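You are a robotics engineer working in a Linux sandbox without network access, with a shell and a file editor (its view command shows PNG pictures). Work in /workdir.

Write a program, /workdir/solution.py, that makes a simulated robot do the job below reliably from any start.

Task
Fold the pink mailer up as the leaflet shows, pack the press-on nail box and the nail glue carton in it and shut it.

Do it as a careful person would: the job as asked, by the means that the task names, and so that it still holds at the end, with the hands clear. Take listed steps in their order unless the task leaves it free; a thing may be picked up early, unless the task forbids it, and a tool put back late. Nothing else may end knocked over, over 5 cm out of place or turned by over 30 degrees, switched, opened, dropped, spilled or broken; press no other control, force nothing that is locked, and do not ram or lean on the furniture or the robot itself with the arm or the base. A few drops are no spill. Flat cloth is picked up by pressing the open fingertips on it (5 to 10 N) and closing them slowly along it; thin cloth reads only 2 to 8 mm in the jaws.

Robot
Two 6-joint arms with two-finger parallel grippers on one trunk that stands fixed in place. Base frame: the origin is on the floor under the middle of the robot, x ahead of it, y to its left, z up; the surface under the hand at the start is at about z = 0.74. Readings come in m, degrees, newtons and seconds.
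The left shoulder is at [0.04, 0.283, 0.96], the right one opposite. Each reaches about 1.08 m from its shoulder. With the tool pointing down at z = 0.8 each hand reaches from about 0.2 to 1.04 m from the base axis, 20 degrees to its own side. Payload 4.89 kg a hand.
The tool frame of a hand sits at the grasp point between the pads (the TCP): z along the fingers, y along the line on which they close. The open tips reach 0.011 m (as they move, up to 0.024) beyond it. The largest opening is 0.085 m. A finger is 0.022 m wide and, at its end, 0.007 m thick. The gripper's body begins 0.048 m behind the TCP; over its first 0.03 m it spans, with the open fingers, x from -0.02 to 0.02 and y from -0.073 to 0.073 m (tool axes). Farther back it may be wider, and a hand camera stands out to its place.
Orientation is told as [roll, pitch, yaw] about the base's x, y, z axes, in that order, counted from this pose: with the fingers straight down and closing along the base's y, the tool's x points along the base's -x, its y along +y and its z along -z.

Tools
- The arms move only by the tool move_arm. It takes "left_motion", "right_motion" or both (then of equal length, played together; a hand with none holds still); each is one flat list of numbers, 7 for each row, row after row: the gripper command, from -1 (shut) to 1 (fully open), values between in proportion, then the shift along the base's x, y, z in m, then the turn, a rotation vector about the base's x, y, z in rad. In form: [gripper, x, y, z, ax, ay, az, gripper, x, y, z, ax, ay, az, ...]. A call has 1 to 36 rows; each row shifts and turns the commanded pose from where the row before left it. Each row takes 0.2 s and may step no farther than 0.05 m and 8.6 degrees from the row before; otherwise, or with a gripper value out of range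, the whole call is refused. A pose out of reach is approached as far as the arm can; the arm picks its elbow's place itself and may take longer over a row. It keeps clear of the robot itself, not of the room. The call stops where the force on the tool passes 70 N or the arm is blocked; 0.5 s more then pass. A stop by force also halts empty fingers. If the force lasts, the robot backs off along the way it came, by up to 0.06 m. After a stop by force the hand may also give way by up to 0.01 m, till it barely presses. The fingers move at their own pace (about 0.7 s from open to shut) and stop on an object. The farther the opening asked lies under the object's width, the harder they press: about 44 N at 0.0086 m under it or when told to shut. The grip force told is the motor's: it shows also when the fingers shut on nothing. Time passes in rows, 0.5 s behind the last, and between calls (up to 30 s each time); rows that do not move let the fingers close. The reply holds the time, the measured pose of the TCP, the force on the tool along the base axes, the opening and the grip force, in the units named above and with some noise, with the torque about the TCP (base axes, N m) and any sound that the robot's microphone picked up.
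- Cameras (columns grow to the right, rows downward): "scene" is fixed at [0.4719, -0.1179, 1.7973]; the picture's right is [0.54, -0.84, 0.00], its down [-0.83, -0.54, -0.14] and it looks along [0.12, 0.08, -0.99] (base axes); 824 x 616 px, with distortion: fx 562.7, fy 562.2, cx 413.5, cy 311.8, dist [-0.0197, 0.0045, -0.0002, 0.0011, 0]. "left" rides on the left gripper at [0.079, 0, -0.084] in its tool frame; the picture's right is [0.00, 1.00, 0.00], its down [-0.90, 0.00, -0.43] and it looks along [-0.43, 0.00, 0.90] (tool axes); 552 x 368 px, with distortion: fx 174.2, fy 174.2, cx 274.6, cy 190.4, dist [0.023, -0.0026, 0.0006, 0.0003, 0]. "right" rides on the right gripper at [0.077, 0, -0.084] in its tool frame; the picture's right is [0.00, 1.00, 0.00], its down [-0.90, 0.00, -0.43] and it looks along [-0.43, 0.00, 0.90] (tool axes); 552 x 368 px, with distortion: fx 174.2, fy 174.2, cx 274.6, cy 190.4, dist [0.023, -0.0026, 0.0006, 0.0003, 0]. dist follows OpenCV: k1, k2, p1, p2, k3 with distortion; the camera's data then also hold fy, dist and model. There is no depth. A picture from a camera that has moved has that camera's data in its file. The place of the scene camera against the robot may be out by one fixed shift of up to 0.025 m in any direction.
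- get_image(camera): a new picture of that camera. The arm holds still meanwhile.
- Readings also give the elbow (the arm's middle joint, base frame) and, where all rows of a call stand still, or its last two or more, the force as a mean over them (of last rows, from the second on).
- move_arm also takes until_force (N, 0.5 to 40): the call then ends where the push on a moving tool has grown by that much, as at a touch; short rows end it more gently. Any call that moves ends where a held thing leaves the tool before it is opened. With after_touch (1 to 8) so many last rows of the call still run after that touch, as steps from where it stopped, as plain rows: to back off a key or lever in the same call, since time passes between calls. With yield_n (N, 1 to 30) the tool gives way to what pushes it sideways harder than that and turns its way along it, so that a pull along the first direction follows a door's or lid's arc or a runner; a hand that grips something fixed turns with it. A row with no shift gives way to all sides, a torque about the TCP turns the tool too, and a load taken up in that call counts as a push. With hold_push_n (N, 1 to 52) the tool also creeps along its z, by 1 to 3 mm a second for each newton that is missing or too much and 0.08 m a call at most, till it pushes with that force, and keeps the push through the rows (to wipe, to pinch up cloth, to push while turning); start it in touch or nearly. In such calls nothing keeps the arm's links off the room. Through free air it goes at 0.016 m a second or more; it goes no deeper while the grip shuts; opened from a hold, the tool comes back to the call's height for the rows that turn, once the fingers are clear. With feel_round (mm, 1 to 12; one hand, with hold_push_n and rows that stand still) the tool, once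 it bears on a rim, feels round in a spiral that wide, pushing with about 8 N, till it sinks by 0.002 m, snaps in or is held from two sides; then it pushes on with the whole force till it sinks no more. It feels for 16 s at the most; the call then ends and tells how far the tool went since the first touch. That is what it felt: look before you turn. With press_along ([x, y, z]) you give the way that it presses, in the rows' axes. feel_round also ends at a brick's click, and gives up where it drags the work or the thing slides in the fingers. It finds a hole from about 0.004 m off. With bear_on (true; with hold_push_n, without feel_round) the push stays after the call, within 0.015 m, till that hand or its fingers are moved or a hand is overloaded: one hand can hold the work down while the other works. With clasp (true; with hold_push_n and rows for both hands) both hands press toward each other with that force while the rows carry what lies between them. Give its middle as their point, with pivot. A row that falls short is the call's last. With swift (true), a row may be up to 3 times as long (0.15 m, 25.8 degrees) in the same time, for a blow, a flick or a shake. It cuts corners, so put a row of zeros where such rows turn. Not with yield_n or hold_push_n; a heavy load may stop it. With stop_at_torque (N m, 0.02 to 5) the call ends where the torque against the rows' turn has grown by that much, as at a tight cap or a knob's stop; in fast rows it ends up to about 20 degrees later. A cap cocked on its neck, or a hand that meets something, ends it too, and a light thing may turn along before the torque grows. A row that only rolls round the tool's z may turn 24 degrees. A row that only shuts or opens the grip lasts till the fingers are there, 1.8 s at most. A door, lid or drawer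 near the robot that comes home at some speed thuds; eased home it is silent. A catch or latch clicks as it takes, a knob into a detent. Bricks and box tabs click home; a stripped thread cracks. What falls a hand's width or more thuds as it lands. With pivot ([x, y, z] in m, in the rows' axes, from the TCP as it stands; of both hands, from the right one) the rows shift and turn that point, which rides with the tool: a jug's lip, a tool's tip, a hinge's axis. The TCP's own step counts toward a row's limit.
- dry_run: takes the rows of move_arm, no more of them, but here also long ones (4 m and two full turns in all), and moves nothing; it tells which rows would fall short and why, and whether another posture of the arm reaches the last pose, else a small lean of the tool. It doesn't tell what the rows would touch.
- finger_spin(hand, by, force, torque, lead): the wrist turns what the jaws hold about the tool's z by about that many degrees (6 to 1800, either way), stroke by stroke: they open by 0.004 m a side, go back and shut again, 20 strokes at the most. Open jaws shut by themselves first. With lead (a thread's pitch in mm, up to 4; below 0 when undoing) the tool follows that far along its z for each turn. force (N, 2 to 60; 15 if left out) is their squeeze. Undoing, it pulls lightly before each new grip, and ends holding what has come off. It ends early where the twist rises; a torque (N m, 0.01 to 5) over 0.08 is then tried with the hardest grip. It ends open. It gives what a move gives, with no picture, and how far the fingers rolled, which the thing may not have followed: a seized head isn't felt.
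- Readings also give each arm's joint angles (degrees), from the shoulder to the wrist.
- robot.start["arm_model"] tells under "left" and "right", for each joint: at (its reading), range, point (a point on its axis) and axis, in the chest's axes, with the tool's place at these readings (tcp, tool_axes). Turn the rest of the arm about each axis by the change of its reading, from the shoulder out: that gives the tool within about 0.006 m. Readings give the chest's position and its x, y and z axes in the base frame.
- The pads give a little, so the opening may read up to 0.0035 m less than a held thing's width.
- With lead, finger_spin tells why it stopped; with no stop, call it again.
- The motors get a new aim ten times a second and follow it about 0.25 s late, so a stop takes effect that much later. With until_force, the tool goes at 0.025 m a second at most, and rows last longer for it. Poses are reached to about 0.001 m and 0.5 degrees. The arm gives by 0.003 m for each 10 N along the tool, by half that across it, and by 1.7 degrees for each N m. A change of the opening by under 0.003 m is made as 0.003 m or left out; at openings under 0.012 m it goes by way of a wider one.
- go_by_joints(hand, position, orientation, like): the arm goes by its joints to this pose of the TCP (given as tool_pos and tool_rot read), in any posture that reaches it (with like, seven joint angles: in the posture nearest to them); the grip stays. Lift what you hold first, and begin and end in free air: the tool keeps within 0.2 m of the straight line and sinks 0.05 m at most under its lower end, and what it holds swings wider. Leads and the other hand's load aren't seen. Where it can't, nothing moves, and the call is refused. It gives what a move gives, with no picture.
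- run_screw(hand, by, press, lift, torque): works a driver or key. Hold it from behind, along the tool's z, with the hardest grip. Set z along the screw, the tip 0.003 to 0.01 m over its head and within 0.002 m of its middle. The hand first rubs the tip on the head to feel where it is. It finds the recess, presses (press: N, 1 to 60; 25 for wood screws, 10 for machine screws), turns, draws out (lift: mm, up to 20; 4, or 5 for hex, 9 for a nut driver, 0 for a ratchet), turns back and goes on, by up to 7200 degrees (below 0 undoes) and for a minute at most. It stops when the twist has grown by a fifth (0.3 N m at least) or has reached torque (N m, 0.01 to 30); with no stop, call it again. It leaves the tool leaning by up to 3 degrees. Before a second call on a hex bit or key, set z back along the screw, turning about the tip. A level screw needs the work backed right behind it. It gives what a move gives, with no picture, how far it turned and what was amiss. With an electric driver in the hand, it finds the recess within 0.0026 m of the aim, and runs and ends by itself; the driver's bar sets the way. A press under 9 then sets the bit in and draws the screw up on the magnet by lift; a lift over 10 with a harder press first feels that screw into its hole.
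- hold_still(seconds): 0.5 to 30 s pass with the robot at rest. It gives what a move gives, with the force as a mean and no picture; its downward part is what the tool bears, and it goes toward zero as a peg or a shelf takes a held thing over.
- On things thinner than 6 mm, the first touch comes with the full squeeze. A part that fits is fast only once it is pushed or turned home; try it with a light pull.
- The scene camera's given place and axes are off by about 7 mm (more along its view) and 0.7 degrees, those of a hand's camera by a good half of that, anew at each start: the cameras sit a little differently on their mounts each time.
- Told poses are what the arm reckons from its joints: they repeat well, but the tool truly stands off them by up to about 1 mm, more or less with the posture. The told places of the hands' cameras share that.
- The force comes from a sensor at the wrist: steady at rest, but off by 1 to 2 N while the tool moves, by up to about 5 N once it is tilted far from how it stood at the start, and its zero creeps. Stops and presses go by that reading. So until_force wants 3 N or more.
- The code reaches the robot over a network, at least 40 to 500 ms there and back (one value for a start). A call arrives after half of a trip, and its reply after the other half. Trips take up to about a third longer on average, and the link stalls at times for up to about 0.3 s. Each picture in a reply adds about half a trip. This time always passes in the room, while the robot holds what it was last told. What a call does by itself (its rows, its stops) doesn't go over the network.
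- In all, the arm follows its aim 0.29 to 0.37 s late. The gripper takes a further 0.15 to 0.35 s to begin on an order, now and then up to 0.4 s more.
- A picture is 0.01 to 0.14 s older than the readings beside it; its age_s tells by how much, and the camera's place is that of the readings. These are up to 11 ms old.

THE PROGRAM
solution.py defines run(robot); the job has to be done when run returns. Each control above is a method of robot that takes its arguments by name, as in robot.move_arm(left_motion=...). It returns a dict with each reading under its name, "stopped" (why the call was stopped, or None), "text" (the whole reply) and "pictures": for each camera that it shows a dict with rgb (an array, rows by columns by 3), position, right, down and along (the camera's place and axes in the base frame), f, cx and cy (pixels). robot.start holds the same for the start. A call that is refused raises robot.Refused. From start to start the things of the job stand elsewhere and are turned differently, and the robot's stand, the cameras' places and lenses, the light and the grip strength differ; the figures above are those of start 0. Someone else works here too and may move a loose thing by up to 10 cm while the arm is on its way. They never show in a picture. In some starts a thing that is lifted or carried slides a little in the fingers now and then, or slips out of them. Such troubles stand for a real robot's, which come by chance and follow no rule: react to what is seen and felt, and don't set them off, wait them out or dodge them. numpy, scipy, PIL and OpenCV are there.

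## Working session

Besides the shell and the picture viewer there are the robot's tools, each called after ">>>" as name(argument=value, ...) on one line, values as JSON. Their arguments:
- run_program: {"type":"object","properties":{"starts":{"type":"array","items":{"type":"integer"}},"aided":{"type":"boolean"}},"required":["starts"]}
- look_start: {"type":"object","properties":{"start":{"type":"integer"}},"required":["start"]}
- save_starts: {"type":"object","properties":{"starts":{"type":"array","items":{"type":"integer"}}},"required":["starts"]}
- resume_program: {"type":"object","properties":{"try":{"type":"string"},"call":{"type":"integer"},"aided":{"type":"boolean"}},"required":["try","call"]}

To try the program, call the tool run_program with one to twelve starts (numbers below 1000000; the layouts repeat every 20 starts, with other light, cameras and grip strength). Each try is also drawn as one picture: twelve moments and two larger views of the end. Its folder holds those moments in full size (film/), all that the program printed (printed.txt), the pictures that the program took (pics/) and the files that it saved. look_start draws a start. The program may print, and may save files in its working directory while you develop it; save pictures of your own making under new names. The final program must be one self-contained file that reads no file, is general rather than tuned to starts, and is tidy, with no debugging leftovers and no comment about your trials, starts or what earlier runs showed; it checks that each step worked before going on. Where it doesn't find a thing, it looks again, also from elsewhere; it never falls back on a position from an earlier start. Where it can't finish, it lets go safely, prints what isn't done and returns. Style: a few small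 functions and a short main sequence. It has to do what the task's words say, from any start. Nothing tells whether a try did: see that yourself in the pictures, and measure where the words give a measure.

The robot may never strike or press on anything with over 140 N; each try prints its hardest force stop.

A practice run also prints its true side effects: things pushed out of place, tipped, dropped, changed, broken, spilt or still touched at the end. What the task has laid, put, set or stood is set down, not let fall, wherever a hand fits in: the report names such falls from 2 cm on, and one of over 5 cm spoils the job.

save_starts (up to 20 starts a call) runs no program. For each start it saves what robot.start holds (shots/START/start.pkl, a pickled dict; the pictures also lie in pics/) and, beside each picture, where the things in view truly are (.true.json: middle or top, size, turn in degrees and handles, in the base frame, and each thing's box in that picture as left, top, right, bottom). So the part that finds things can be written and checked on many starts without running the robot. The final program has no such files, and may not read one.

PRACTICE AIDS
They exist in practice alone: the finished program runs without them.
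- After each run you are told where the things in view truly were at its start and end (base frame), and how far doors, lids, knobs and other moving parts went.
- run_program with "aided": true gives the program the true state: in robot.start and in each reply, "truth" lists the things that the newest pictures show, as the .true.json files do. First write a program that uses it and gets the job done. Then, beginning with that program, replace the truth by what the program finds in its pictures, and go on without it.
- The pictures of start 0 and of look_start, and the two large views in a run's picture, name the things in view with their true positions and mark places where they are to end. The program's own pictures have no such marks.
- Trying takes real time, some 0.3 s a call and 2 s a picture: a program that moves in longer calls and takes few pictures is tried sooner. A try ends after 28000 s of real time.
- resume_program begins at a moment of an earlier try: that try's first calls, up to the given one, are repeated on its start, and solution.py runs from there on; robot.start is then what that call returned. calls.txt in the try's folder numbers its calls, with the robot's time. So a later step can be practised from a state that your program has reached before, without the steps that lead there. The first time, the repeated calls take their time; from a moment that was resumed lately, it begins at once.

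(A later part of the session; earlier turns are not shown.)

```bash
cd /workdir; ls dev runs; cat dev/core.py
```

```text
dev:
core.py
e1.py
e2.py
e3.py
e4.py
e5.py
lay.py
lib.py
loc.py
m1.py
m2.py
sheet.py
sim.py
steps.py
t1.py
t2.py
t3.py
vis.py

runs:
002_start9
003_start9
004_start9
005_start9
006_start9
007_start9
008_start9
009_start9
010_start3
010_start9
011_start3
011_start9
012_start2
012_start9
013_start2
013_start9
014_start9
015_start2
015_start9
import numpy as np, cv2
from scipy.spatial.transform import Rotation as Rot

HANDS = {1: 'left', -1: 'right'}
DOWN = np.diag([-1., 1., -1.])


def sin(a): return np.sin(np.radians(a))
def cos(a): return np.cos(np.radians(a))
def turn(axes, *angles): return Rot.from_euler(axes, angles if len(axes) > 1 else angles[0], degrees=True).as_matrix()


def pose(u, w, z, out=0, back=0, spin=0, gap=0, x=0, y=0):
    """A hand's pose on the mailer, by the middle of its fingertips or a point (x, y) beside it."""
    R = turn('zxy', spin, -out, back) @ DOWN
    reach = np.sqrt(57.5**2-(gap/2-5.7)**2)-33.2
    return np.array([u, w, z])-R @ [x, y, reach], R, gap


class Arms:
    def __init__(self, robot):
        self.robot, self.reading = robot, robot.start
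        self.aim = {s: (*self.measured(s), 85.) for s in HANDS}
        self.origin, self.axes = np.zeros(3), np.eye(3)
        self.T = {}; self.note(robot.start)

    def note(self, rep):
        for t in rep.get('truth', []) or []: self.T[t['name'].replace('pink mailer ', '')] = t

    def get(self, side, name): return np.array(self.reading[f'{HANDS[side]}_{name}'])

    def measured(self, side): return self.get(side, 'tool_pos')*1000, turn('xyz', *self.get(side, 'tool_rot')) @ DOWN

    def force(self, side): return self.axes.T @ self.get(side, 'wrist_force')*[1, side, 1]

    def settle(self, side):
        self.aim[side] = (*self.measured(side), self.aim[side][2])

    def place(self, side, p):
        M = np.diag([1, side, 1])
        return self.origin+self.axes @ M @ p[0], self.axes @ M @ p[1] @ M, p[2]

    def go(self, paths, step=45., **options):
        """Moves each named hand through its list of poses, in which w counts toward that hand's side."""
        rows = {s: [] for s in paths}
        for i in range(max(map(len, paths.values()))):
            legs = {}
            for s, path in paths.items():
                (p0, R0, _), (p, R, gap) = self.aim[s], self.place(s, path[min(i, len(path)-1)])
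                legs[s] = np.r_[(p-p0)/1000, Rot.from_matrix(R @ R0.T).as_rotvec()]
                self.aim[s] = p, R, gap
            n = int(max(max(np.linalg.norm(d[:3])*1000/step, np.linalg.norm(d[3:])/0.148) for d in legs.values())-1e-6)+1
            for s, d in legs.items():
                rows[s] += [[self.aim[s][2]/42.5-1, *d/n]]*n
        for i in range(0, len(rows[s]), 36):
            self.reading = self.robot.move_arm(**{HANDS[s]+'_motion': np.ravel(r[i:i+36]).tolist() for s, r in rows.items()}, **options)
            if self.reading['stopped']:
                if 'as was asked' not in self.reading['stopped']: print('STOP', self.reading['stopped'][:90])
                for s in paths:
                    self.aim[s] = (*self.measured(s), self.aim[s][2])
                return False
        return True

    # ---- development helpers
    def truth_frame(self):
        m = self.T['pink mailer']; self.origin = np.array([m['centre'][0]*1000, m['centre'][1]*1000, 740.]); self.axes = turn('z', m['yaw']+90)

    def report(self, tag, cam='all', views=None, **kw):
        if type(self.robot).__name__ == 'Sim': self.robot.shot(tag, **({'views': views} if views else {}), **kw)
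        if cam:
            for t in self.T.values(): t['old'] = 1
            for c in (('scene', 'left', 'right') if cam == 'all' else (cam,)): self.note(self.robot.get_image(camera=c))
        m = self.T['pink mailer']; d = self.axes.T @ (np.array(m['centre'])*1000-self.origin)
        short = lambda n: ''.join(w[0] for w in n.split()).upper()
        txt = self.reading.get('text', ''); snd = 'CLICK' if 'click' in txt else ''
        print(f"{tag} t{self.reading['time']}", snd, *[f"{HANDS[s][0]}F{self.get(s,'wrist_force').round(0).astype(int).tolist()}o{self.get(s,'opening')*1000:.1f}".replace(' ','') for s in HANDS],
              f"box {d[0]:.0f},{d[1]:.0f},{d[2]:.0f} y{m['yaw']+90:.1f} t{m['tilt']} |", *([f"{short(n)}{t['now']:.0f}{'?'*t.get('old', 0)}" for n, t in self.T.items() if abs(t.get('now', 0)) > 2] if cam else []))
```

```bash
cd /workdir/dev; cat steps.py m1.py loc.py
```

```text
def pin(u, w, depth, back=0, out=0, spin=0, gap=85):
    """Way down onto the card, and the press; depth is how far the aim lies under the card's face."""
    z = 3+11*abs(sin(back or out))
    at = lambda h: pose(u, w, z+h, out, back, spin, gap)
    return [at(45), at(5)], [at(-depth*k/4) for k in range(5)]


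def lift(a, side, at, push, angles, rest):
    """Lifts a flap that lies flat by pressing on its edge. at(angle, depth) is the finger's pose, push the force."""
    for attempt in range(4):
        a.go({side: [at(0, -9)]*3})
        free, depth = a.force(side), 0
        for _ in range(6):
            depth += max(1.5, (push-np.linalg.norm((a.force(side)-free)[:2]))/3)
            a.go({side: [at(0, depth)]*3}, step=6)
            if np.linalg.norm((a.force(side)-free)[:2]) > 0.85*push:
                break
        f1 = a.force(side)-free
        a.go({side: [at(t, depth) for t in angles+[angles[-1]]*2]})
        held = np.linalg.norm(a.force(side)-free)
        print('lift', round(depth, 1), f1.round(1), (a.force(side)-free).round(1))
        if held > 0.45*push:
            a.go({side: [at((angles[-1]+rest)/2, depth), at(rest, depth), at(rest, depth), at(rest, -16)]})
            return True
        a.go({side: [at(angles[-1], -16)]+[at(t, -16) for t in angles[-2::-2]]})
    return False


def raise_back(a, top=134):
    def edge(angle, depth, r=176):
        return pose(54+r*cos(angle), 76-depth, r*sin(angle)-1, back=-min(angle, 24), spin=-90, x=-11)
    def hook(angle, r=180, w=56, out=45, back=0):
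        return pose(54+r*cos(angle)+9*sin(angle), w, r*sin(angle)-9*cos(angle), out, back, -90)
    down, press = pin(-34, 0, 19, back=-40)
    a.go({1: down, -1: [pose(230, 98, 50, spin=-90), pose(230, 98, 4, spin=-90)]})
    a.settle(1); a.settle(-1); a.go({1: press})
    if not lift(a, -1, edge, 6.5, [1, 3, 7, 13, 20, 28, 36, 44, 52], 22): raise SystemExit
    a.report('Bfree', 'left')
    a.go({-1: [hook(14, w=105), hook(12), hook(12)]+[hook(t) for t in range(20, 70, 8)]+[hook(76, 188, 53, 35, 4), hook(84, 196, 48, 22, 8), hook(94, 198, 42, 10, 12), hook(104, 195, 40, 10, 12)]})
    a.report('B104', 'left')
    a.go({-1: [hook(t, r, 40, 10, 12) for t, r in ((112, 180), (119, 160), (125, 135), (130, 110), (top, 100), (top, 100))]})
    a.report('B135', 'left', views=((20, 30), (-90, 0)))
    a.go({-1: [hook(t, r, 40, 10, 12) for t, r in ((122, 140), (108, 185), (85, 203), (65, 208), (55, 215))]+[pose(170, 150, 240, spin=-45)]})
    a.go({1: [down[1], pose(-60, 10, 80, back=-20, gap=85)]})
    a.report('Bfree')


def raise_front(a, top=135):
    w = 25
    def edge(angle, depth):
        r = 58.5-depth*min(1, 1.2-angle/100)
        return pose(-54-r*cos(angle)-1.5*sin(angle), w, r*sin(angle)-1, x=-11, back=-max(0, angle-20)/3)
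    def at(angle, r=45):
        return pose(-51-r*cos(angle)-1.5*sin(angle), w, r*sin(angle)-1, back=-36, x=-11)
    down, press = pin(-36, -w, 19, back=30)
    a.go({-1: [pose(0, 200, 170), pose(-135, 120, 70)], 1: [pose(-60, -w, 50, gap=85), pose(-45, -w, 30, back=30, gap=85), down[1]]})
    a.go({-1: [pose(-135, w, 30), pose(-135, w, 4)]})
    a.settle(1); a.settle(-1); a.go({1: press})
    if not lift(a, -1, edge, 13, [4, 9, 15, 22, 30, 40, 50, 60, 68], 33): raise SystemExit
    a.report('Ffree', 'right')
    down2, press = pin(30, 35, 14, back=5)
    a.go({1: [down[1], pose(-10, 10, 30, back=15, gap=85), down2[1]]+press, -1: [pose(-135, w, 25, back=-25), pose(-120, w, 16, back=-36, x=-11)]})
    a.go({-1: [at(t) for t in (22, 32, 45, 60, 75, 90, 105, 120, top-5, top, top)]})
    a.report('F135', 'left')
    a.go({-1: [at(110, 47), at(80, 50), at(50, 55), pose(-120, 100, 70, back=-20)]}, step=30)
    a.report('Ffree', 'right')


def fold_ear(a, side, end, wall=68, last=176):
    def at(angle, s=33, r=15, clear=0):
        n = s*sin(angle)-(clear+11*abs(cos(angle))+5*abs(sin(angle)))*cos(angle)
        w = s*cos(angle)+(clear+11*abs(cos(angle))+5*abs(sin(angle)))*sin(angle)
        return pose(end*(54+r*cos(wall)-n*sin(wall)), 90+w, max(1.5+r*sin(wall)+n*cos(wall), 13), out=45)
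    u = end*97
    a.go({side: [pose(u, 175, 60, out=45), pose(u, 125, 16, out=45)]+[at(t) for t in range(0, 170, 20)]+[at(last), at(last+8), at(last+8)]}, step=30)
    a.report('ear', None)
    a.go({side: [at(150), at(120), at(90, clear=8), pose(0, 150, 70, out=45)]}, step=30)


def raise_side(a, side):
    def edge(angle, depth, r=108):
        return pose(-49+depth, 93+r*cos(angle), r*sin(angle)-1, out=-min(angle, 24, max(0, 75-angle)), x=-11)
    a.go({side: [pose(-72, 201, 50), pose(-72, 201, 4)]}); a.settle(side)
    if not lift(a, side, edge, 7, [2, 5, 10, 16, 23, 31, 40, 50, 60, 70, 80], 40): raise SystemExit
    a.go({side: [pose(-70, 215, 90, gap=50)]})


def roll_side(a, side):
    def inner(w, z, out, gap=50):
        return pose(0, w, z, out=out, gap=gap, y=-gap/2)
    a.go({side: [inner(220, 60, 35), inner(185, 55, 35), inner(158, 82, 35), inner(130, 98, 35), inner(100, 102, 35), inner(100, 102, 35)]}, step=20)
    a.report('up', HANDS[side], views=((0, 0),))
    a.go({side: [inner(85, 98, 33), inner(70, 88, 30), inner(60, 75, 27), inner(56, 62, 22), inner(56, 62, 22)]}, step=20)
    a.report('over', HANDS[side], views=((0, 0),))
    a.go({side: [inner(56, 50, 15), inner(57, 38, 8), inner(60, 25, 0, 42), inner(62, 18, 0, 38), inner(62, 18, 0, 38)]}, step=20)
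    a.report('down', HANDS[side], views=((0, 0),))
    a.go({side: [pose(0, 90-(g-10)*.3, 16, gap=g) for g in (32, 26, 20, 14)]+[pose(0, 90, 16, gap=7)]*4})
    print(a.reading['text'][-200:])
    a.report('shut', 'all', views=((0, 0),))
    a.go({side: [pose(0, 90, 17, gap=30), pose(0, 90, 17, gap=30), pose(0, 90, 90, gap=30)]})


def run(robot):
    a = Arms(robot); a.truth_frame()
    raise_back(a); a.truth_frame()
    if a.T['back wall']['now'] < 55: return
    raise_front(a); a.truth_frame()
    if a.T['front wall']['now'] < 55: return
    down, press = pin(0, 62, 19, back=-10)
    a.go({1: down+press, -1: [pose(-100, 175, 80, out=45)]})
    for e in (-1, 1): fold_ear(a, -1, e); a.report('free', 'right')
    a.truth_frame(); raise_side(a, -1); a.report('free', 'right'); a.truth_frame()
    roll_side(a, -1); a.report('free')
import sys,time
from sim import Sim
exec(open('../solution.py').read())
r=Sim(int(sys.argv[1])); t=time.time(); run(r); print(time.time()-t); r.sheet(6)
```

```bash
cd /workdir/dev; cat sim.py
```

```text
"""Own rough MuJoCo stand-in for the robot and the mailer (development only)."""
import numpy as np, mujoco, cv2, pickle, json
from scipy.spatial import ConvexHull
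from scipy.spatial.transform import Rotation as Rot
R0 = np.diag([-1., 1., -1.])
def S(v): return ' '.join(f'{x:.6g}' for x in np.ravel(v))
TH = 1.5
def panels():
    P = {}  # name: parent, pivot(u,v), axis, polygon, width
    P['floor'] = (None, (0, 0), None, [(-54, -93), (54, -93), (54, 93), (-54, 93)], 0)
    P['front wall'] = ('floor', (-54, 0), (0, 1, 0), [(-54, -90), (-112.5, -90), (-112.5, 90), (-54, 90)], 180)
    P['back wall'] = ('floor', (54, 0), (0, -1, 0), [(54, -90), (113, -90), (113, 90), (54, 90)], 180)
    P['lid'] = ('back wall', (113, 0), (0, -1, 0), [(113, -82), (217.6, -82), (217.6, 82), (113, 82)], 164)
    P['tuck flap'] = ('lid', (217.6, 0), (0, -1, 0), [(217.6, -76), (254, -76), (265, -71), (270, -60), (270, 60), (265, 71), (254, 76), (217.6, 76)], 152)
    for n, s in (('left', 1), ('right', -1)):
        ax = (s, 0, 0)
        for e, q in (('front', -1), ('back', 1)):
            P[f'{n} {e} ear'] = (f'{e} wall', (q*84, s*90), ax, [(q*(54+r), s*(90+t)) for t, r in [(0, 3), (45, 3), (48, 6), (48, 41), (22, 55), (0, 57)]], 54)
        P[f'{n} outer wall'] = ('floor', (0, s*93.2), ax, [(u, s*v) for u, v in [(-55.5, 93.2), (55.5, 93.2), (55.5, 152.4), (-55.5, 152.4)]], 111)
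        P[f'{n} wall top'] = (f'{n} outer wall', (0, s*152.4), ax, [(u, s*v) for u, v in [(-52, 152.4), (52, 152.4), (52, 159.1), (-52, 159.1)]], 104)
        P[f'{n} inner wall'] = (f'{n} wall top', (0, s*159.1), ax, [(u, s*v) for u, v in [(-51, 159.1), (51, 159.1), (48.5, 216.5), (-48.5, 216.5)]], 102)
        P[f'{n} lid wing'] = ('lid', (164, s*82), ax, [(u, s*v) for u, v in [(116, 82), (120, 94), (128, 106), (143, 120), (162, 131), (196, 131), (212, 82)]], 96)
    return P
def hand_xml(h, bit):
    ct = f'contype="{bit}" conaffinity="{1|(6^bit)}"'
    def box(p, s, n, rgba='.2 .2 .2 1', extra=''): return f'<geom name="{h}_{n}" type="box" pos="{S(np.array(p)/1e3)}" size="{S(np.array(s)/1e3)}" {ct} rgba="{rgba}" mass="0.01" friction="0.7" priority="1" {extra}/>'
    def bar(a, b, hx, hy, n):
        a, b = np.array(a, float), np.array(b, float); d = b-a
        return box((0, *(a+b)/2), (hx, hy, np.linalg.norm(d)/2+3), n, extra=f'euler="{-np.arctan2(d[0], d[1])} 0 0"')
    x = f'<body name="{h}" gravcomp="1"><freejoint name="{h}"/><inertial pos="0 0 0" mass="3" diaginertia=".03 .03 .03"/><body name="{h}_base" pos="0 0 -0.0484" gravcomp="1">'
    x += f'<geom name="{h}_body" type="cylinder" pos="0 0 .006" size=".0375 .056" {ct} rgba=".3 .3 .3 1" mass=".01"/>'
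    x += box((0, 0, 70), (24, 30, 9), 'neck')+box((0, 0, 83), (17, 16, 7), 'palm')
    x += box((79, 0, 50), (14, 14, 11), 'cam', '.1 .1 .4 1', 'euler="0 -0.445 0"')+box((52, 0, 44), (20, 4, 4), 'strut')
    for k, q in (('a', '1 0 0 0'), ('b', '0 0 0 1')):
        j = lambda n, e: f'<joint name="{h}_{n}{k}" axis="1 0 0" {e} solimplimit="0.95 0.99 0.001" solreflimit="0.005 1"/>'
        x += f'<body quat="{q}" gravcomp="1"><body pos="0 0.0306 0.0549" gravcomp="1">'+j('driver', 'range="0 0.8" armature="0.005" damping="0.1"')+bar((0, 0), (31.5, -4.5), 9, 6, 'drv'+k)
        x += f'<body name="{h}_coupler{k}" pos="0 0.0315 -0.0045" gravcomp="1">'+j('coupler', 'range="-1.57 0" armature="0.001"')+bar((0, 0), (6, 48), 13.5, 5.5, 'cpl'+k)+'</body></body>'
        x += '<body pos="0 0.0132 0.0609" gravcomp="1">'+j('spring', 'range="-0.297 0.8" armature="0.001" stiffness="0.05" springref="2.62" damping="0.00125"')+bar((0, 0), (37, 44), 19, 5.5, 'knk'+k)
        x += f'<body name="{h}_follower{k}" pos="0 0.055 0.0375" gravcomp="1">'+j('follower', 'range="-0.873 0.873" armature="0.001" pos="0 -0.018 0.0065"')+bar((0, 0), (-14, 12), 13.5, 5, 'fol'+k)
        x += box((0, -15.7, 29), (7.5, 3, 15.5), 'back'+k)+box((0, -22.2, 32.27), (11, 3.5, 18.75), 'pad'+k, '.6 .6 .6 1')+'</body></body></body>'
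    return x+'</body></body>'
class Refused(Exception): pass
class Sim:
    Refused = Refused
    def __init__(s, start=9, keep=0.55, tau=0.22, mu_table=0.4, shift=(0, 0, 0)):
        s.keep, s.tau = keep, tau; s.lag = .16
        st = pickle.load(open(f'/workdir/shots/{start}/start.pkl', 'rb')); s.model = st['arm_model']; T = {}
        for c in ('scene', 'left', 'right'):
            for t in json.load(open(f'/workdir/shots/{start}/pics/000_{c}.true.json'))['things']: T[t['name']] = t
        s.P = panels(); mesh = ''
        def body(n):
            nonlocal mesh
            par, piv, ax, poly, w = s.P[n]
            v = [((u-piv[0])/1e3, (t-piv[1])/1e3, z*TH/1e3) for u, t in poly for z in (-1, 1)]
            mesh += f'<mesh name="{n}" vertex="{S(v)}"/>'
            if par is None:
                m = T['pink mailer']
                x = f'<body name="{n}" pos="{m["centre"][0]+shift[0]} {m["centre"][1]+shift[1]} 0.7415" euler="0 0 {np.radians(m["yaw"]+90+shift[2])}"><joint type="free" armature="0"/>'
            else:
                pp = s.P[par][1]
                x = f'<body name="{n}" pos="{(piv[0]-pp[0])/1e3} {(piv[1]-pp[1])/1e3} 0"><joint name="{n}" axis="{S(ax)}" armature="2e-5" damping="{w*2e-5}" range="-3 3.1"/>'
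            A = np.array(poly, float); rectl = len(poly) == 4 and 'inner' not in n
            shape = f'type="box" pos="{S(np.append(A.mean(0)-piv, 0)/1e3)}" size="{S(np.append(np.ptp(A, axis=0)/2, TH)/1e3)}"' if rectl else f'type="mesh" mesh="{n}"'
            col = '.9 .55 .65 1' if 'ear' not in n and 'wing' not in n else '.95 .75 .5 1'
            x += f'<geom name="{n}" {shape} density="170" rgba="{col}" contype="1" conaffinity="1" friction="{mu_table}"/>'
            return x+''.join(body(c) for c in s.P if s.P[c][0] == n)+'</body>'
        x = body('floor')
        for n, col in (('press-on nail box', '.6 .4 .8 1'), ('nail glue carton', '.1 .4 .2 1')):
            t = T[n]
            x += f'<body name="{n}" pos="{t["centre"][0]} {t["centre"][1]} 0.7485" euler="0 0 {np.radians(t["yaw"])}"><freejoint/><geom name="{n}" type="box" size="{S(np.array(t["size"])/2)}" mass=".03" rgba="{col}" friction="{mu_table}"/></body>'
        eq = act = ten = ''
        for h in ('left', 'right'):
            sg = 1 if h == 'left' else -1
            for k in 'ab': eq += f'<connect anchor="0 0 0" body1="{h}_follower{k}" body2="{h}_coupler{k}" solimp="0.99 0.999 0.001" solref="0.003 1"/>'
            for k in 'ab': eq += f'<joint joint1="{h}_coupler{k}" solimp="0.99 0.999 0.001" solref="0.003 1"/>'
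            eq += f'<joint joint1="{h}_drivera" joint2="{h}_driverb" solimp="0.95 0.99 0.001" solref="0.005 1"/>'
            for q in (-1, 1): eq += f'<connect name="{h}_tab{q}" active="false" anchor="{q*.028} {sg*.0574} 0" body1="{h} inner wall" body2="floor" solref="0.01 1"/>'
            ten += f'<fixed name="{h}"><joint joint="{h}_drivera" coef=".5"/><joint joint="{h}_driverb" coef=".5"/></fixed>'
            act += f'<position name="{h}" tendon="{h}" kp="60" kv="3" forcerange="-5 5"/>'
        xml = f'''<mujoco><compiler angle="radian"/><option timestep="0.001" cone="elliptic" impratio="10" integrator="implicitfast" noslip_iterations="3"/>
        <default><geom solref="0.003 1" solimp="0.98 0.999 0.001"/></default><asset>{mesh}</asset><worldbody>
        <geom name="table" type="box" pos="0.8 0 0.72" size="0.7 0.7 0.02" rgba=".8 .7 .5 1" friction="{mu_table}"/>{x}{hand_xml('left', 2)}{hand_xml('right', 4)}</worldbody>
        <equality>{eq}</equality><tendon>{ten}</tendon><actuator>{act}</actuator></mujoco>'''
        s.m = m = mujoco.MjModel.from_xml_string(xml); s.d = d = mujoco.MjData(m)
        s.cmd = {}; s.aim = {}; s.g = {}; s.q = {}
        for h in ('left', 'right'):
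            p = np.array(st[h+'_tool_pos']); s.cmd[h] = [p, R0.copy()]; s.aim[h] = [p.copy(), R0.copy()]; s.g[h] = 1.
            d.joint(h).qpos = [*(p-R0 @ [0, 0, .09]), 0, 0, 1, 0]
            a = m.joint(h).dofadr[0]; m.dof_damping[a:a+3] = 230; m.dof_damping[a+3:a+6] = 2
            s.q[h] = np.zeros(7)
            for q in (-1, 1): m.eq_data[m.equality(f'{h}_tab{q}').id, 3:6] = [q*.028, (.0862 if h == 'left' else -.0862), .0018]
        s.cr = [n for n in s.P if n != 'floor']; s.jid = np.array([m.joint(n).id for n in s.cr]); s.qa = m.jnt_qposadr[s.jid]
        s.ty = np.array([s.P[n][4] for n in s.cr])/180*tau; s.top = np.full(len(s.cr), np.radians(7.5)); s.low = -s.top.copy()
        s.frames = []; s.warned = set(); s.sound = []; s.quiet = False; s.focus = None; s.hits = {}
        s.crease(); mujoco.mj_forward(m, d); s.start = s.reply(None); s.start['arm_model'] = s.model
    def crease(s):
        q = s.d.qpos[s.qa]; y = np.radians(7.5)
        s.top = np.maximum(s.top, q); s.low = np.minimum(s.low, q)
        up = s.top > 1.9*y; dn = ~up & (s.low < -1.9*y)
        rest = up*s.keep*(s.top-y)+dn*s.keep*(s.low+y); far = np.where(up, s.top, np.where(dn, -s.low, 1.9*y))
        s.m.qpos_spring[s.qa] = rest; s.m.jnt_stiffness[s.jid] = s.ty*np.interp(far, [.8, 1.5], [1.35, 1])/(far-abs(rest))
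    def pose(s, h):
        b = s.d.body(h); R = b.xmat.reshape(3, 3); return b.xpos+R @ [0, 0, .09], R.copy()
    def wrench(s, h):
        p, R = s.pose(h); pa, Ra = s.aim[h]
        f = 2700*((pa-Ra[:, 2]*.02)-(p-R[:, 2]*.02)); z = R[:, 2]*.07
        M = Ra @ R.T; w = .5*np.array([M[2, 1]-M[1, 2], M[0, 2]-M[2, 0], M[1, 0]-M[0, 1]])
        return f, 34*w+np.array([z[1]*f[2]-z[2]*f[1], z[2]*f[0]-z[0]*f[2], z[0]*f[1]-z[1]*f[0]]), R
    def force(s, h):
        return -s.wrench(h)[0]
    def opening(s, h): return float(np.linalg.norm(s.d.geom(h+'_pada').xpos-s.d.geom(h+'_padb').xpos)-.007)
    def advance(s, T, vel, until=None, f0=None):
        m, d = s.m, s.d; n = int(round(T/.004))
        dR = {h: Rot.from_rotvec(vel[h][3:]*.004).as_matrix() for h in vel}
        for i in range(n):
            for k, h in enumerate(('left', 'right')):
                if h in vel: s.cmd[h] = [s.cmd[h][0]+vel[h][:3]*.004, dR[h] @ s.cmd[h][1]]
                M = s.cmd[h][1] @ s.aim[h][1].T; v = np.r_[s.cmd[h][0]-s.aim[h][0], .5*(M[2, 1]-M[1, 2]), .5*(M[0, 2]-M[2, 0]), .5*(M[1, 0]-M[0, 1])]/s.lag
                if abs(v).max() > 1e-6: s.aim[h] = [s.aim[h][0]+v[:3]*.004, cv2.Rodrigues(v[3:]*.004)[0] @ s.aim[h][1]]
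                f, t, R = s.wrench(h); a = m.joint(h).dofadr[0]; z = s.aim[h][1][:, 2]*.09; w = v[3:]
                d.qfrc_applied[a:a+3] = f+230*(v[:3]-np.array([w[1]*z[2]-w[2]*z[1], w[2]*z[0]-w[0]*z[2], w[0]*z[1]-w[1]*z[0]])); d.qfrc_applied[a+3:a+6] = R.T @ (t+2*w)
                half = (s.g[h]+1)/2*42.5; goal = np.arcsin(37/57.5)-np.arcsin((half-5.7)/57.5)+(.02 if s.g[h] <= -1 else 0)
                d.ctrl[k] += np.clip(goal-d.ctrl[k], -.0046, .0046)
            s.crease(); mujoco.mj_step(m, d, 4)
            if i % 5 == 0:
                s.latch()
                for h in vel:
                    if until and np.any(vel[h]) and np.linalg.norm(s.force(h)-f0[h]) > until: return h
        s.contacts()
    def latch(s):
        for h, sg in (('left', 1), ('right', -1)):
            e = s.m.equality(h+'_tab1').id
            if s.d.eq_active[e]: continue
            a, f = s.d.body(h+' inner wall'), s.d.body('floor')
            p = f.xmat.reshape(3, 3).T @ (a.xpos+a.xmat.reshape(3, 3) @ [0, sg*.0574, 0]-f.xpos)
            if np.linalg.norm(p-[0, sg*.0862, .0018]) < .002:
                s.d.eq_active[e] = s.d.eq_active[s.m.equality(h+'_tab-1').id] = 1; s.sound.append('click'); print(f'   [sim {s.d.time:.1f}] {h} tabs click')
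    def contacts(s):
        f = np.zeros(6)
        for i, c in enumerate(s.d.contact):
            a, b = sorted(s.m.geom(g).name for g in c.geom)
            ha, hb = '_' in a, '_' in b
            if not (ha or hb): continue
            fine = lambda n: '_pad' in n or '_back' in n
            if (ha and hb) or not fine(a if ha else b):
                mujoco.mj_contactForce(s.m, s.d, i, f)
                if f[0] > .3 and (a, b) not in s.warned:
                    s.warned.add((a, b)); print(f'   [sim {s.d.time:.1f}] contact {a} / {b} {f[0]:.1f} N')
    def fk(s, h, q):
        M = s.model[h]; R = np.eye(3); t = np.zeros(3); pts = []; ax = []
        for p, a, x in zip(M['point'], M['axis'], q):
            p = np.array(p)+[0, 0, .96]; a = np.array(a); pts.append(R @ p+t); ax.append(R @ a)
            if a.any(): Q = Rot.from_rotvec(a*x).as_matrix(); t = R @ (p-Q @ p)+t; R = R @ Q
        return R @ (np.array(M['tcp'])+[0, 0, .96])+t, R @ np.array(M['tool_axes']).T, np.array(pts), np.array(ax)
    def ik(s, h):
        p, R = s.cmd[h]; q = s.q[h]; M = s.model[h]
        for _ in range(12):
            P, Q, pts, ax = s.fk(h, q); e = np.r_[p-P, .2*Rot.from_matrix(R @ Q.T).as_rotvec()]
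            if np.linalg.norm(e) < 2e-4: break
            J = np.vstack([np.cross(ax, P-pts).T, .2*ax.T]); q = q+J.T @ np.linalg.solve(J @ J.T+1e-5*np.eye(6), e)
            q = np.radians(np.clip(np.degrees(q)+M['at'], *np.array(M['range']).T)-M['at'])
        s.q[h] = q; deg = np.degrees(q)+M['at']
        if np.linalg.norm(e) > 2e-3: s.warn(f'{h} out of reach {deg.round()}', (h, 'reach'))
        if abs(deg[5]) < 15 or abs(deg[5]) > 165: s.warn(f'{h} wrist near singular {deg.round()}', (h, 'sing'))
        n = ax[1]*np.sign(ax[1] @ (pts[4]-pts[5])); w1 = pts[5]+n*.127; el = pts[3]
        return [(el, el-n*.13, .06), (el, w1, .045), (w1+n*.05, w1-n*.05, .042), (pts[5]+(pts[5]-pts[6])*.55, pts[5], .042), (w1, pts[5], .04), (pts[5], pts[6], .04), (pts[6]-Q[:, 2]*.03, P-Q[:, 2]*.17, .04)]
    def warn(s, text, key):
        if key not in s.warned: s.warned.add(key); print(f'   [sim {s.d.time:.1f}] {text}')
    def arms(s):
        s.caps = {h: s.ik(h) for h in ('left', 'right')}; t = np.linspace(0, 1, 12)[:, None]
        pts = {h: (np.vstack([a+t*(b-a) for a, b, r in c]), np.repeat([r for a, b, r in c], 12)) for h, c in s.caps.items()}
        (A, ra), (B, rb) = pts['left'], pts['right']; D = np.linalg.norm(A[:, None]-B, axis=2)-ra[:, None]-rb
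        if D.min() < .02: i, j = np.unravel_index(D.argmin(), D.shape); s.warn(f'arms {D.min()*1e3:.0f} mm apart, links {i//12},{j//12}', ('arms', D.min() < 0))
        for h, (A, r) in pts.items():
            if (A[:, 2]-r).min() < .76: s.warn(f'{h} arm {((A[:, 2]-r).min()-.74)*1e3:.0f} mm over table', (h, 'low'))
            if (A[:, 0]-r)[A[:, 2] < .86].min(initial=1) < .15: s.warn(f'{h} arm near trunk', (h, 'trunk'))
    def move_arm(s, left_motion=None, right_motion=None, until_force=None, **kw):
        M = {h: np.reshape(v, (-1, 7)) for h, v in (('left', left_motion), ('right', right_motion)) if v is not None}
        stop = None; f0 = {h: s.force(h) for h in M}
        for i in range(len(next(iter(M.values())))):
            T = .2
            for h in M:
                r = M[h][i]; assert np.linalg.norm(r[1:4]) <= .05001 and np.degrees(np.linalg.norm(r[4:])) <= (24 if np.allclose(np.cross(r[4:], s.cmd[h][1][:, 2]), 0, atol=2e-3) else 8.6) and abs(r[0]) <= 1, r
                if until_force: T = max(T, np.ceil(np.linalg.norm(r[1:4])/.025/.004)*.004)
                if abs(r[0]-s.g[h]) > 1e-6 and not r[1:].any(): T = max(T, np.ceil((.3+abs(r[0]-s.g[h])*.35)/.004)*.004)
                s.g[h] = r[0]
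            hit = s.advance(T, {h: M[h][i, 1:]/T for h in M}, until_force or 70, f0)
            s.arms()
            if hit:
                stop = f'stopped in row {i+1} ({hit} hand): the force on the tool '+('changed by as much as was asked' if until_force else 'passed its limit')
                s.cmd[hit][0] = s.aim[hit][0] = s.aim[hit][0]+.7*(s.pose(hit)[0]-s.aim[hit][0]); break
        s.advance(.7, {}); return s.reply(stop)
    def hold_still(s, seconds): s.advance(min(seconds, 1), {}); return s.reply(None)
    def get_image(s, camera): r = s.reply(None); r['pictures'] = {}; return r
    def truth(s):
        out = []
        for n in list(s.P)+['press-on nail box', 'nail glue carton']:
            b = s.d.body(n); R = b.xmat.reshape(3, 3); t = {'name': 'pink mailer' if n == 'floor' else ('pink mailer '+n if n in s.P else n), 'centre': b.xpos.round(4).tolist()}
            t['yaw'] = round(float(np.degrees(np.arctan2(R[1, 0], R[0, 0])))-(90 if n == 'floor' else 0), 1); t['tilt'] = round(float(np.degrees(np.arccos(min(1, R[2, 2])))))
            if n in s.cr: t['now'] = round(float(np.degrees(s.d.joint(n).qpos[0])), 1); t['handles'] = [t['centre']]
            out.append(t)
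        return out
    def reply(s, stop):
        r = {'stopped': stop, 'time': round(s.d.time, 1), 'truth': s.truth(), 'text': ' '.join(s.sound), 'pictures': {}}; s.sound = []
        for h in ('left', 'right'):
            p, R = s.pose(h)
            r.update({h+'_tool_pos': p.round(4).tolist(), h+'_tool_rot': Rot.from_matrix(R @ R0).as_euler('xyz', degrees=True).round(1).tolist(), h+'_wrist_force': s.force(h).round(1).tolist(), h+'_torque': [0, 0, 0],
                      h+'_opening': round(max(0, s.opening(h)), 4), h+'_grasp_force': round(abs(float(s.d.actuator(h).force[0]))*9, 1), h+'_joint angles': (np.degrees(s.q[h])+s.model[h]['at']).round(1).tolist()})
        return r
    def solids(s, arms):
        m, d = s.m, s.d; a = np.linspace(0, 2*np.pi, 12, endpoint=False)
        for g in range(1, m.ngeom):
            z = m.geom_size[g]
            if m.geom_type[g] == 6: V = np.array([(i, j, k) for i in (-1, 1) for j in (-1, 1) for k in (-1, 1)])*z
            elif m.geom_type[g] == 5: V = np.array([(z[0]*np.cos(t), z[0]*np.sin(t), k*z[1]) for t in a for k in (-1, 1)])
            else: i = m.geom_dataid[g]; V = m.mesh_vert[m.mesh_vertadr[i]:][:m.mesh_vertnum[i]]
            c = m.geom_rgba[g, :3].copy()
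            if m.geom(g).name.startswith('right_'): c = c+[.0, .15, .25]
            yield V @ d.geom_xmat[g].reshape(3, 3).T+d.geom_xpos[g], c
        if arms:
            for caps in s.caps.values():
                for p, q, r in caps:
                    w = (q-p)/np.linalg.norm(q-p); e = np.cross(w, [.3, .5, .81]); e /= np.linalg.norm(e); f = np.cross(w, e)
                    yield np.array([x+r*(e*np.cos(t)+f*np.sin(t)) for t in a for x in (p, q)]), np.array([.75, .8, .85])
    def render(s, az, el, span=.42, size=(330, 270), at=None, arms=False):
        f = s.d.body('floor'); at = f.xpos+f.xmat.reshape(3, 3) @ (np.array(at if at is not None else (0, 0, 70))/1e3)
        az = np.radians(az)+np.arctan2(f.xmat[3], f.xmat[0]); el = np.radians(el)
        fw = np.array([np.cos(az)*np.cos(el), np.sin(az)*np.cos(el), -np.sin(el)]); rt = np.array([np.sin(az), -np.cos(az), 0]); dn = np.cross(fw, rt)
        W, H = size; img = np.full((H, W, 3), (215, 205, 180), np.uint8); Z = np.full((H, W), 9.); ID = np.zeros((H, W), int); C = np.array([rt, dn, fw])
        for k, (V, col) in enumerate(s.solids(arms)):
            Q = (V-at) @ C.T; Q[:, :2] = Q[:, :2]*W/span+[W/2, H/2]; hull = ConvexHull((V-at) @ C.T)
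            for tri, eq in zip(hull.simplices, hull.equations):
                if eq[2] > -1e-4: continue
                lo = np.maximum(np.floor(Q[tri, :2].min(0)).astype(int), 0); hi = np.minimum(np.ceil(Q[tri, :2].max(0)).astype(int)+1, (W, H))
                if (hi <= lo).any(): continue
                mk = np.zeros((hi[1]-lo[1], hi[0]-lo[0]), np.uint8); cv2.fillConvexPoly(mk, np.round((Q[tri, :2]-lo)*16).astype(np.int32), 1, shift=4)
                X, Y = np.meshgrid((np.arange(lo[0], hi[0])-W/2)*span/W, (np.arange(lo[1], hi[1])-H/2)*span/W)
                z = np.clip(-(eq[3]+eq[0]*X+eq[1]*Y)/eq[2], Q[tri, 2].min(), Q[tri, 2].max()); sl = np.s_[lo[1]:hi[1], lo[0]:hi[0]]; ok = (mk > 0) & (z < Z[sl])
                Z[sl][ok] = z[ok]; ID[sl][ok] = k+1; img[sl][ok] = np.clip(255*col*(.6+.45*abs(eq[:3] @ [.35, .6, .72])), 0, 255)
        e = (ID != np.roll(ID, 1, 0)) | (ID != np.roll(ID, 1, 1)); img[e] = img[e]//2
        return img
    def shot(s, tag, views=((20, 30), (-90, 0)), **kw):
        for az, el in views:
            im = s.render(az, el, **kw); cv2.putText(im, str(tag), (4, 14), 0, .5, (0, 0, 0), 1); s.frames.append(im)
    def sheet(s, n=4, path='/workdir/view/s.png'):
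        F = s.frames+[np.zeros_like(s.frames[0])]*(-len(s.frames) % n)
        cv2.imwrite(path, np.vstack([np.hstack(F[i:i+n]) for i in range(0, len(F), n)])[..., ::-1])
    def save(s, path):
        pickle.dump((s.d.qpos.copy(), s.d.ctrl.copy(), s.d.eq_active.copy(), s.top, s.low, s.cmd, s.aim, s.g, s.q, s.d.time), open(path, 'wb'))
    def load(s, path):
        s.d.qpos[:], s.d.ctrl[:], s.d.eq_active[:], s.top, s.low, s.cmd, s.aim, s.g, s.q, s.d.time = pickle.load(open(path, 'rb'))
        s.crease(); mujoco.mj_forward(s.m, s.d); s.advance(.1, {}); s.arms(); s.start = s.reply(None); s.start['arm_model'] = s.model
```

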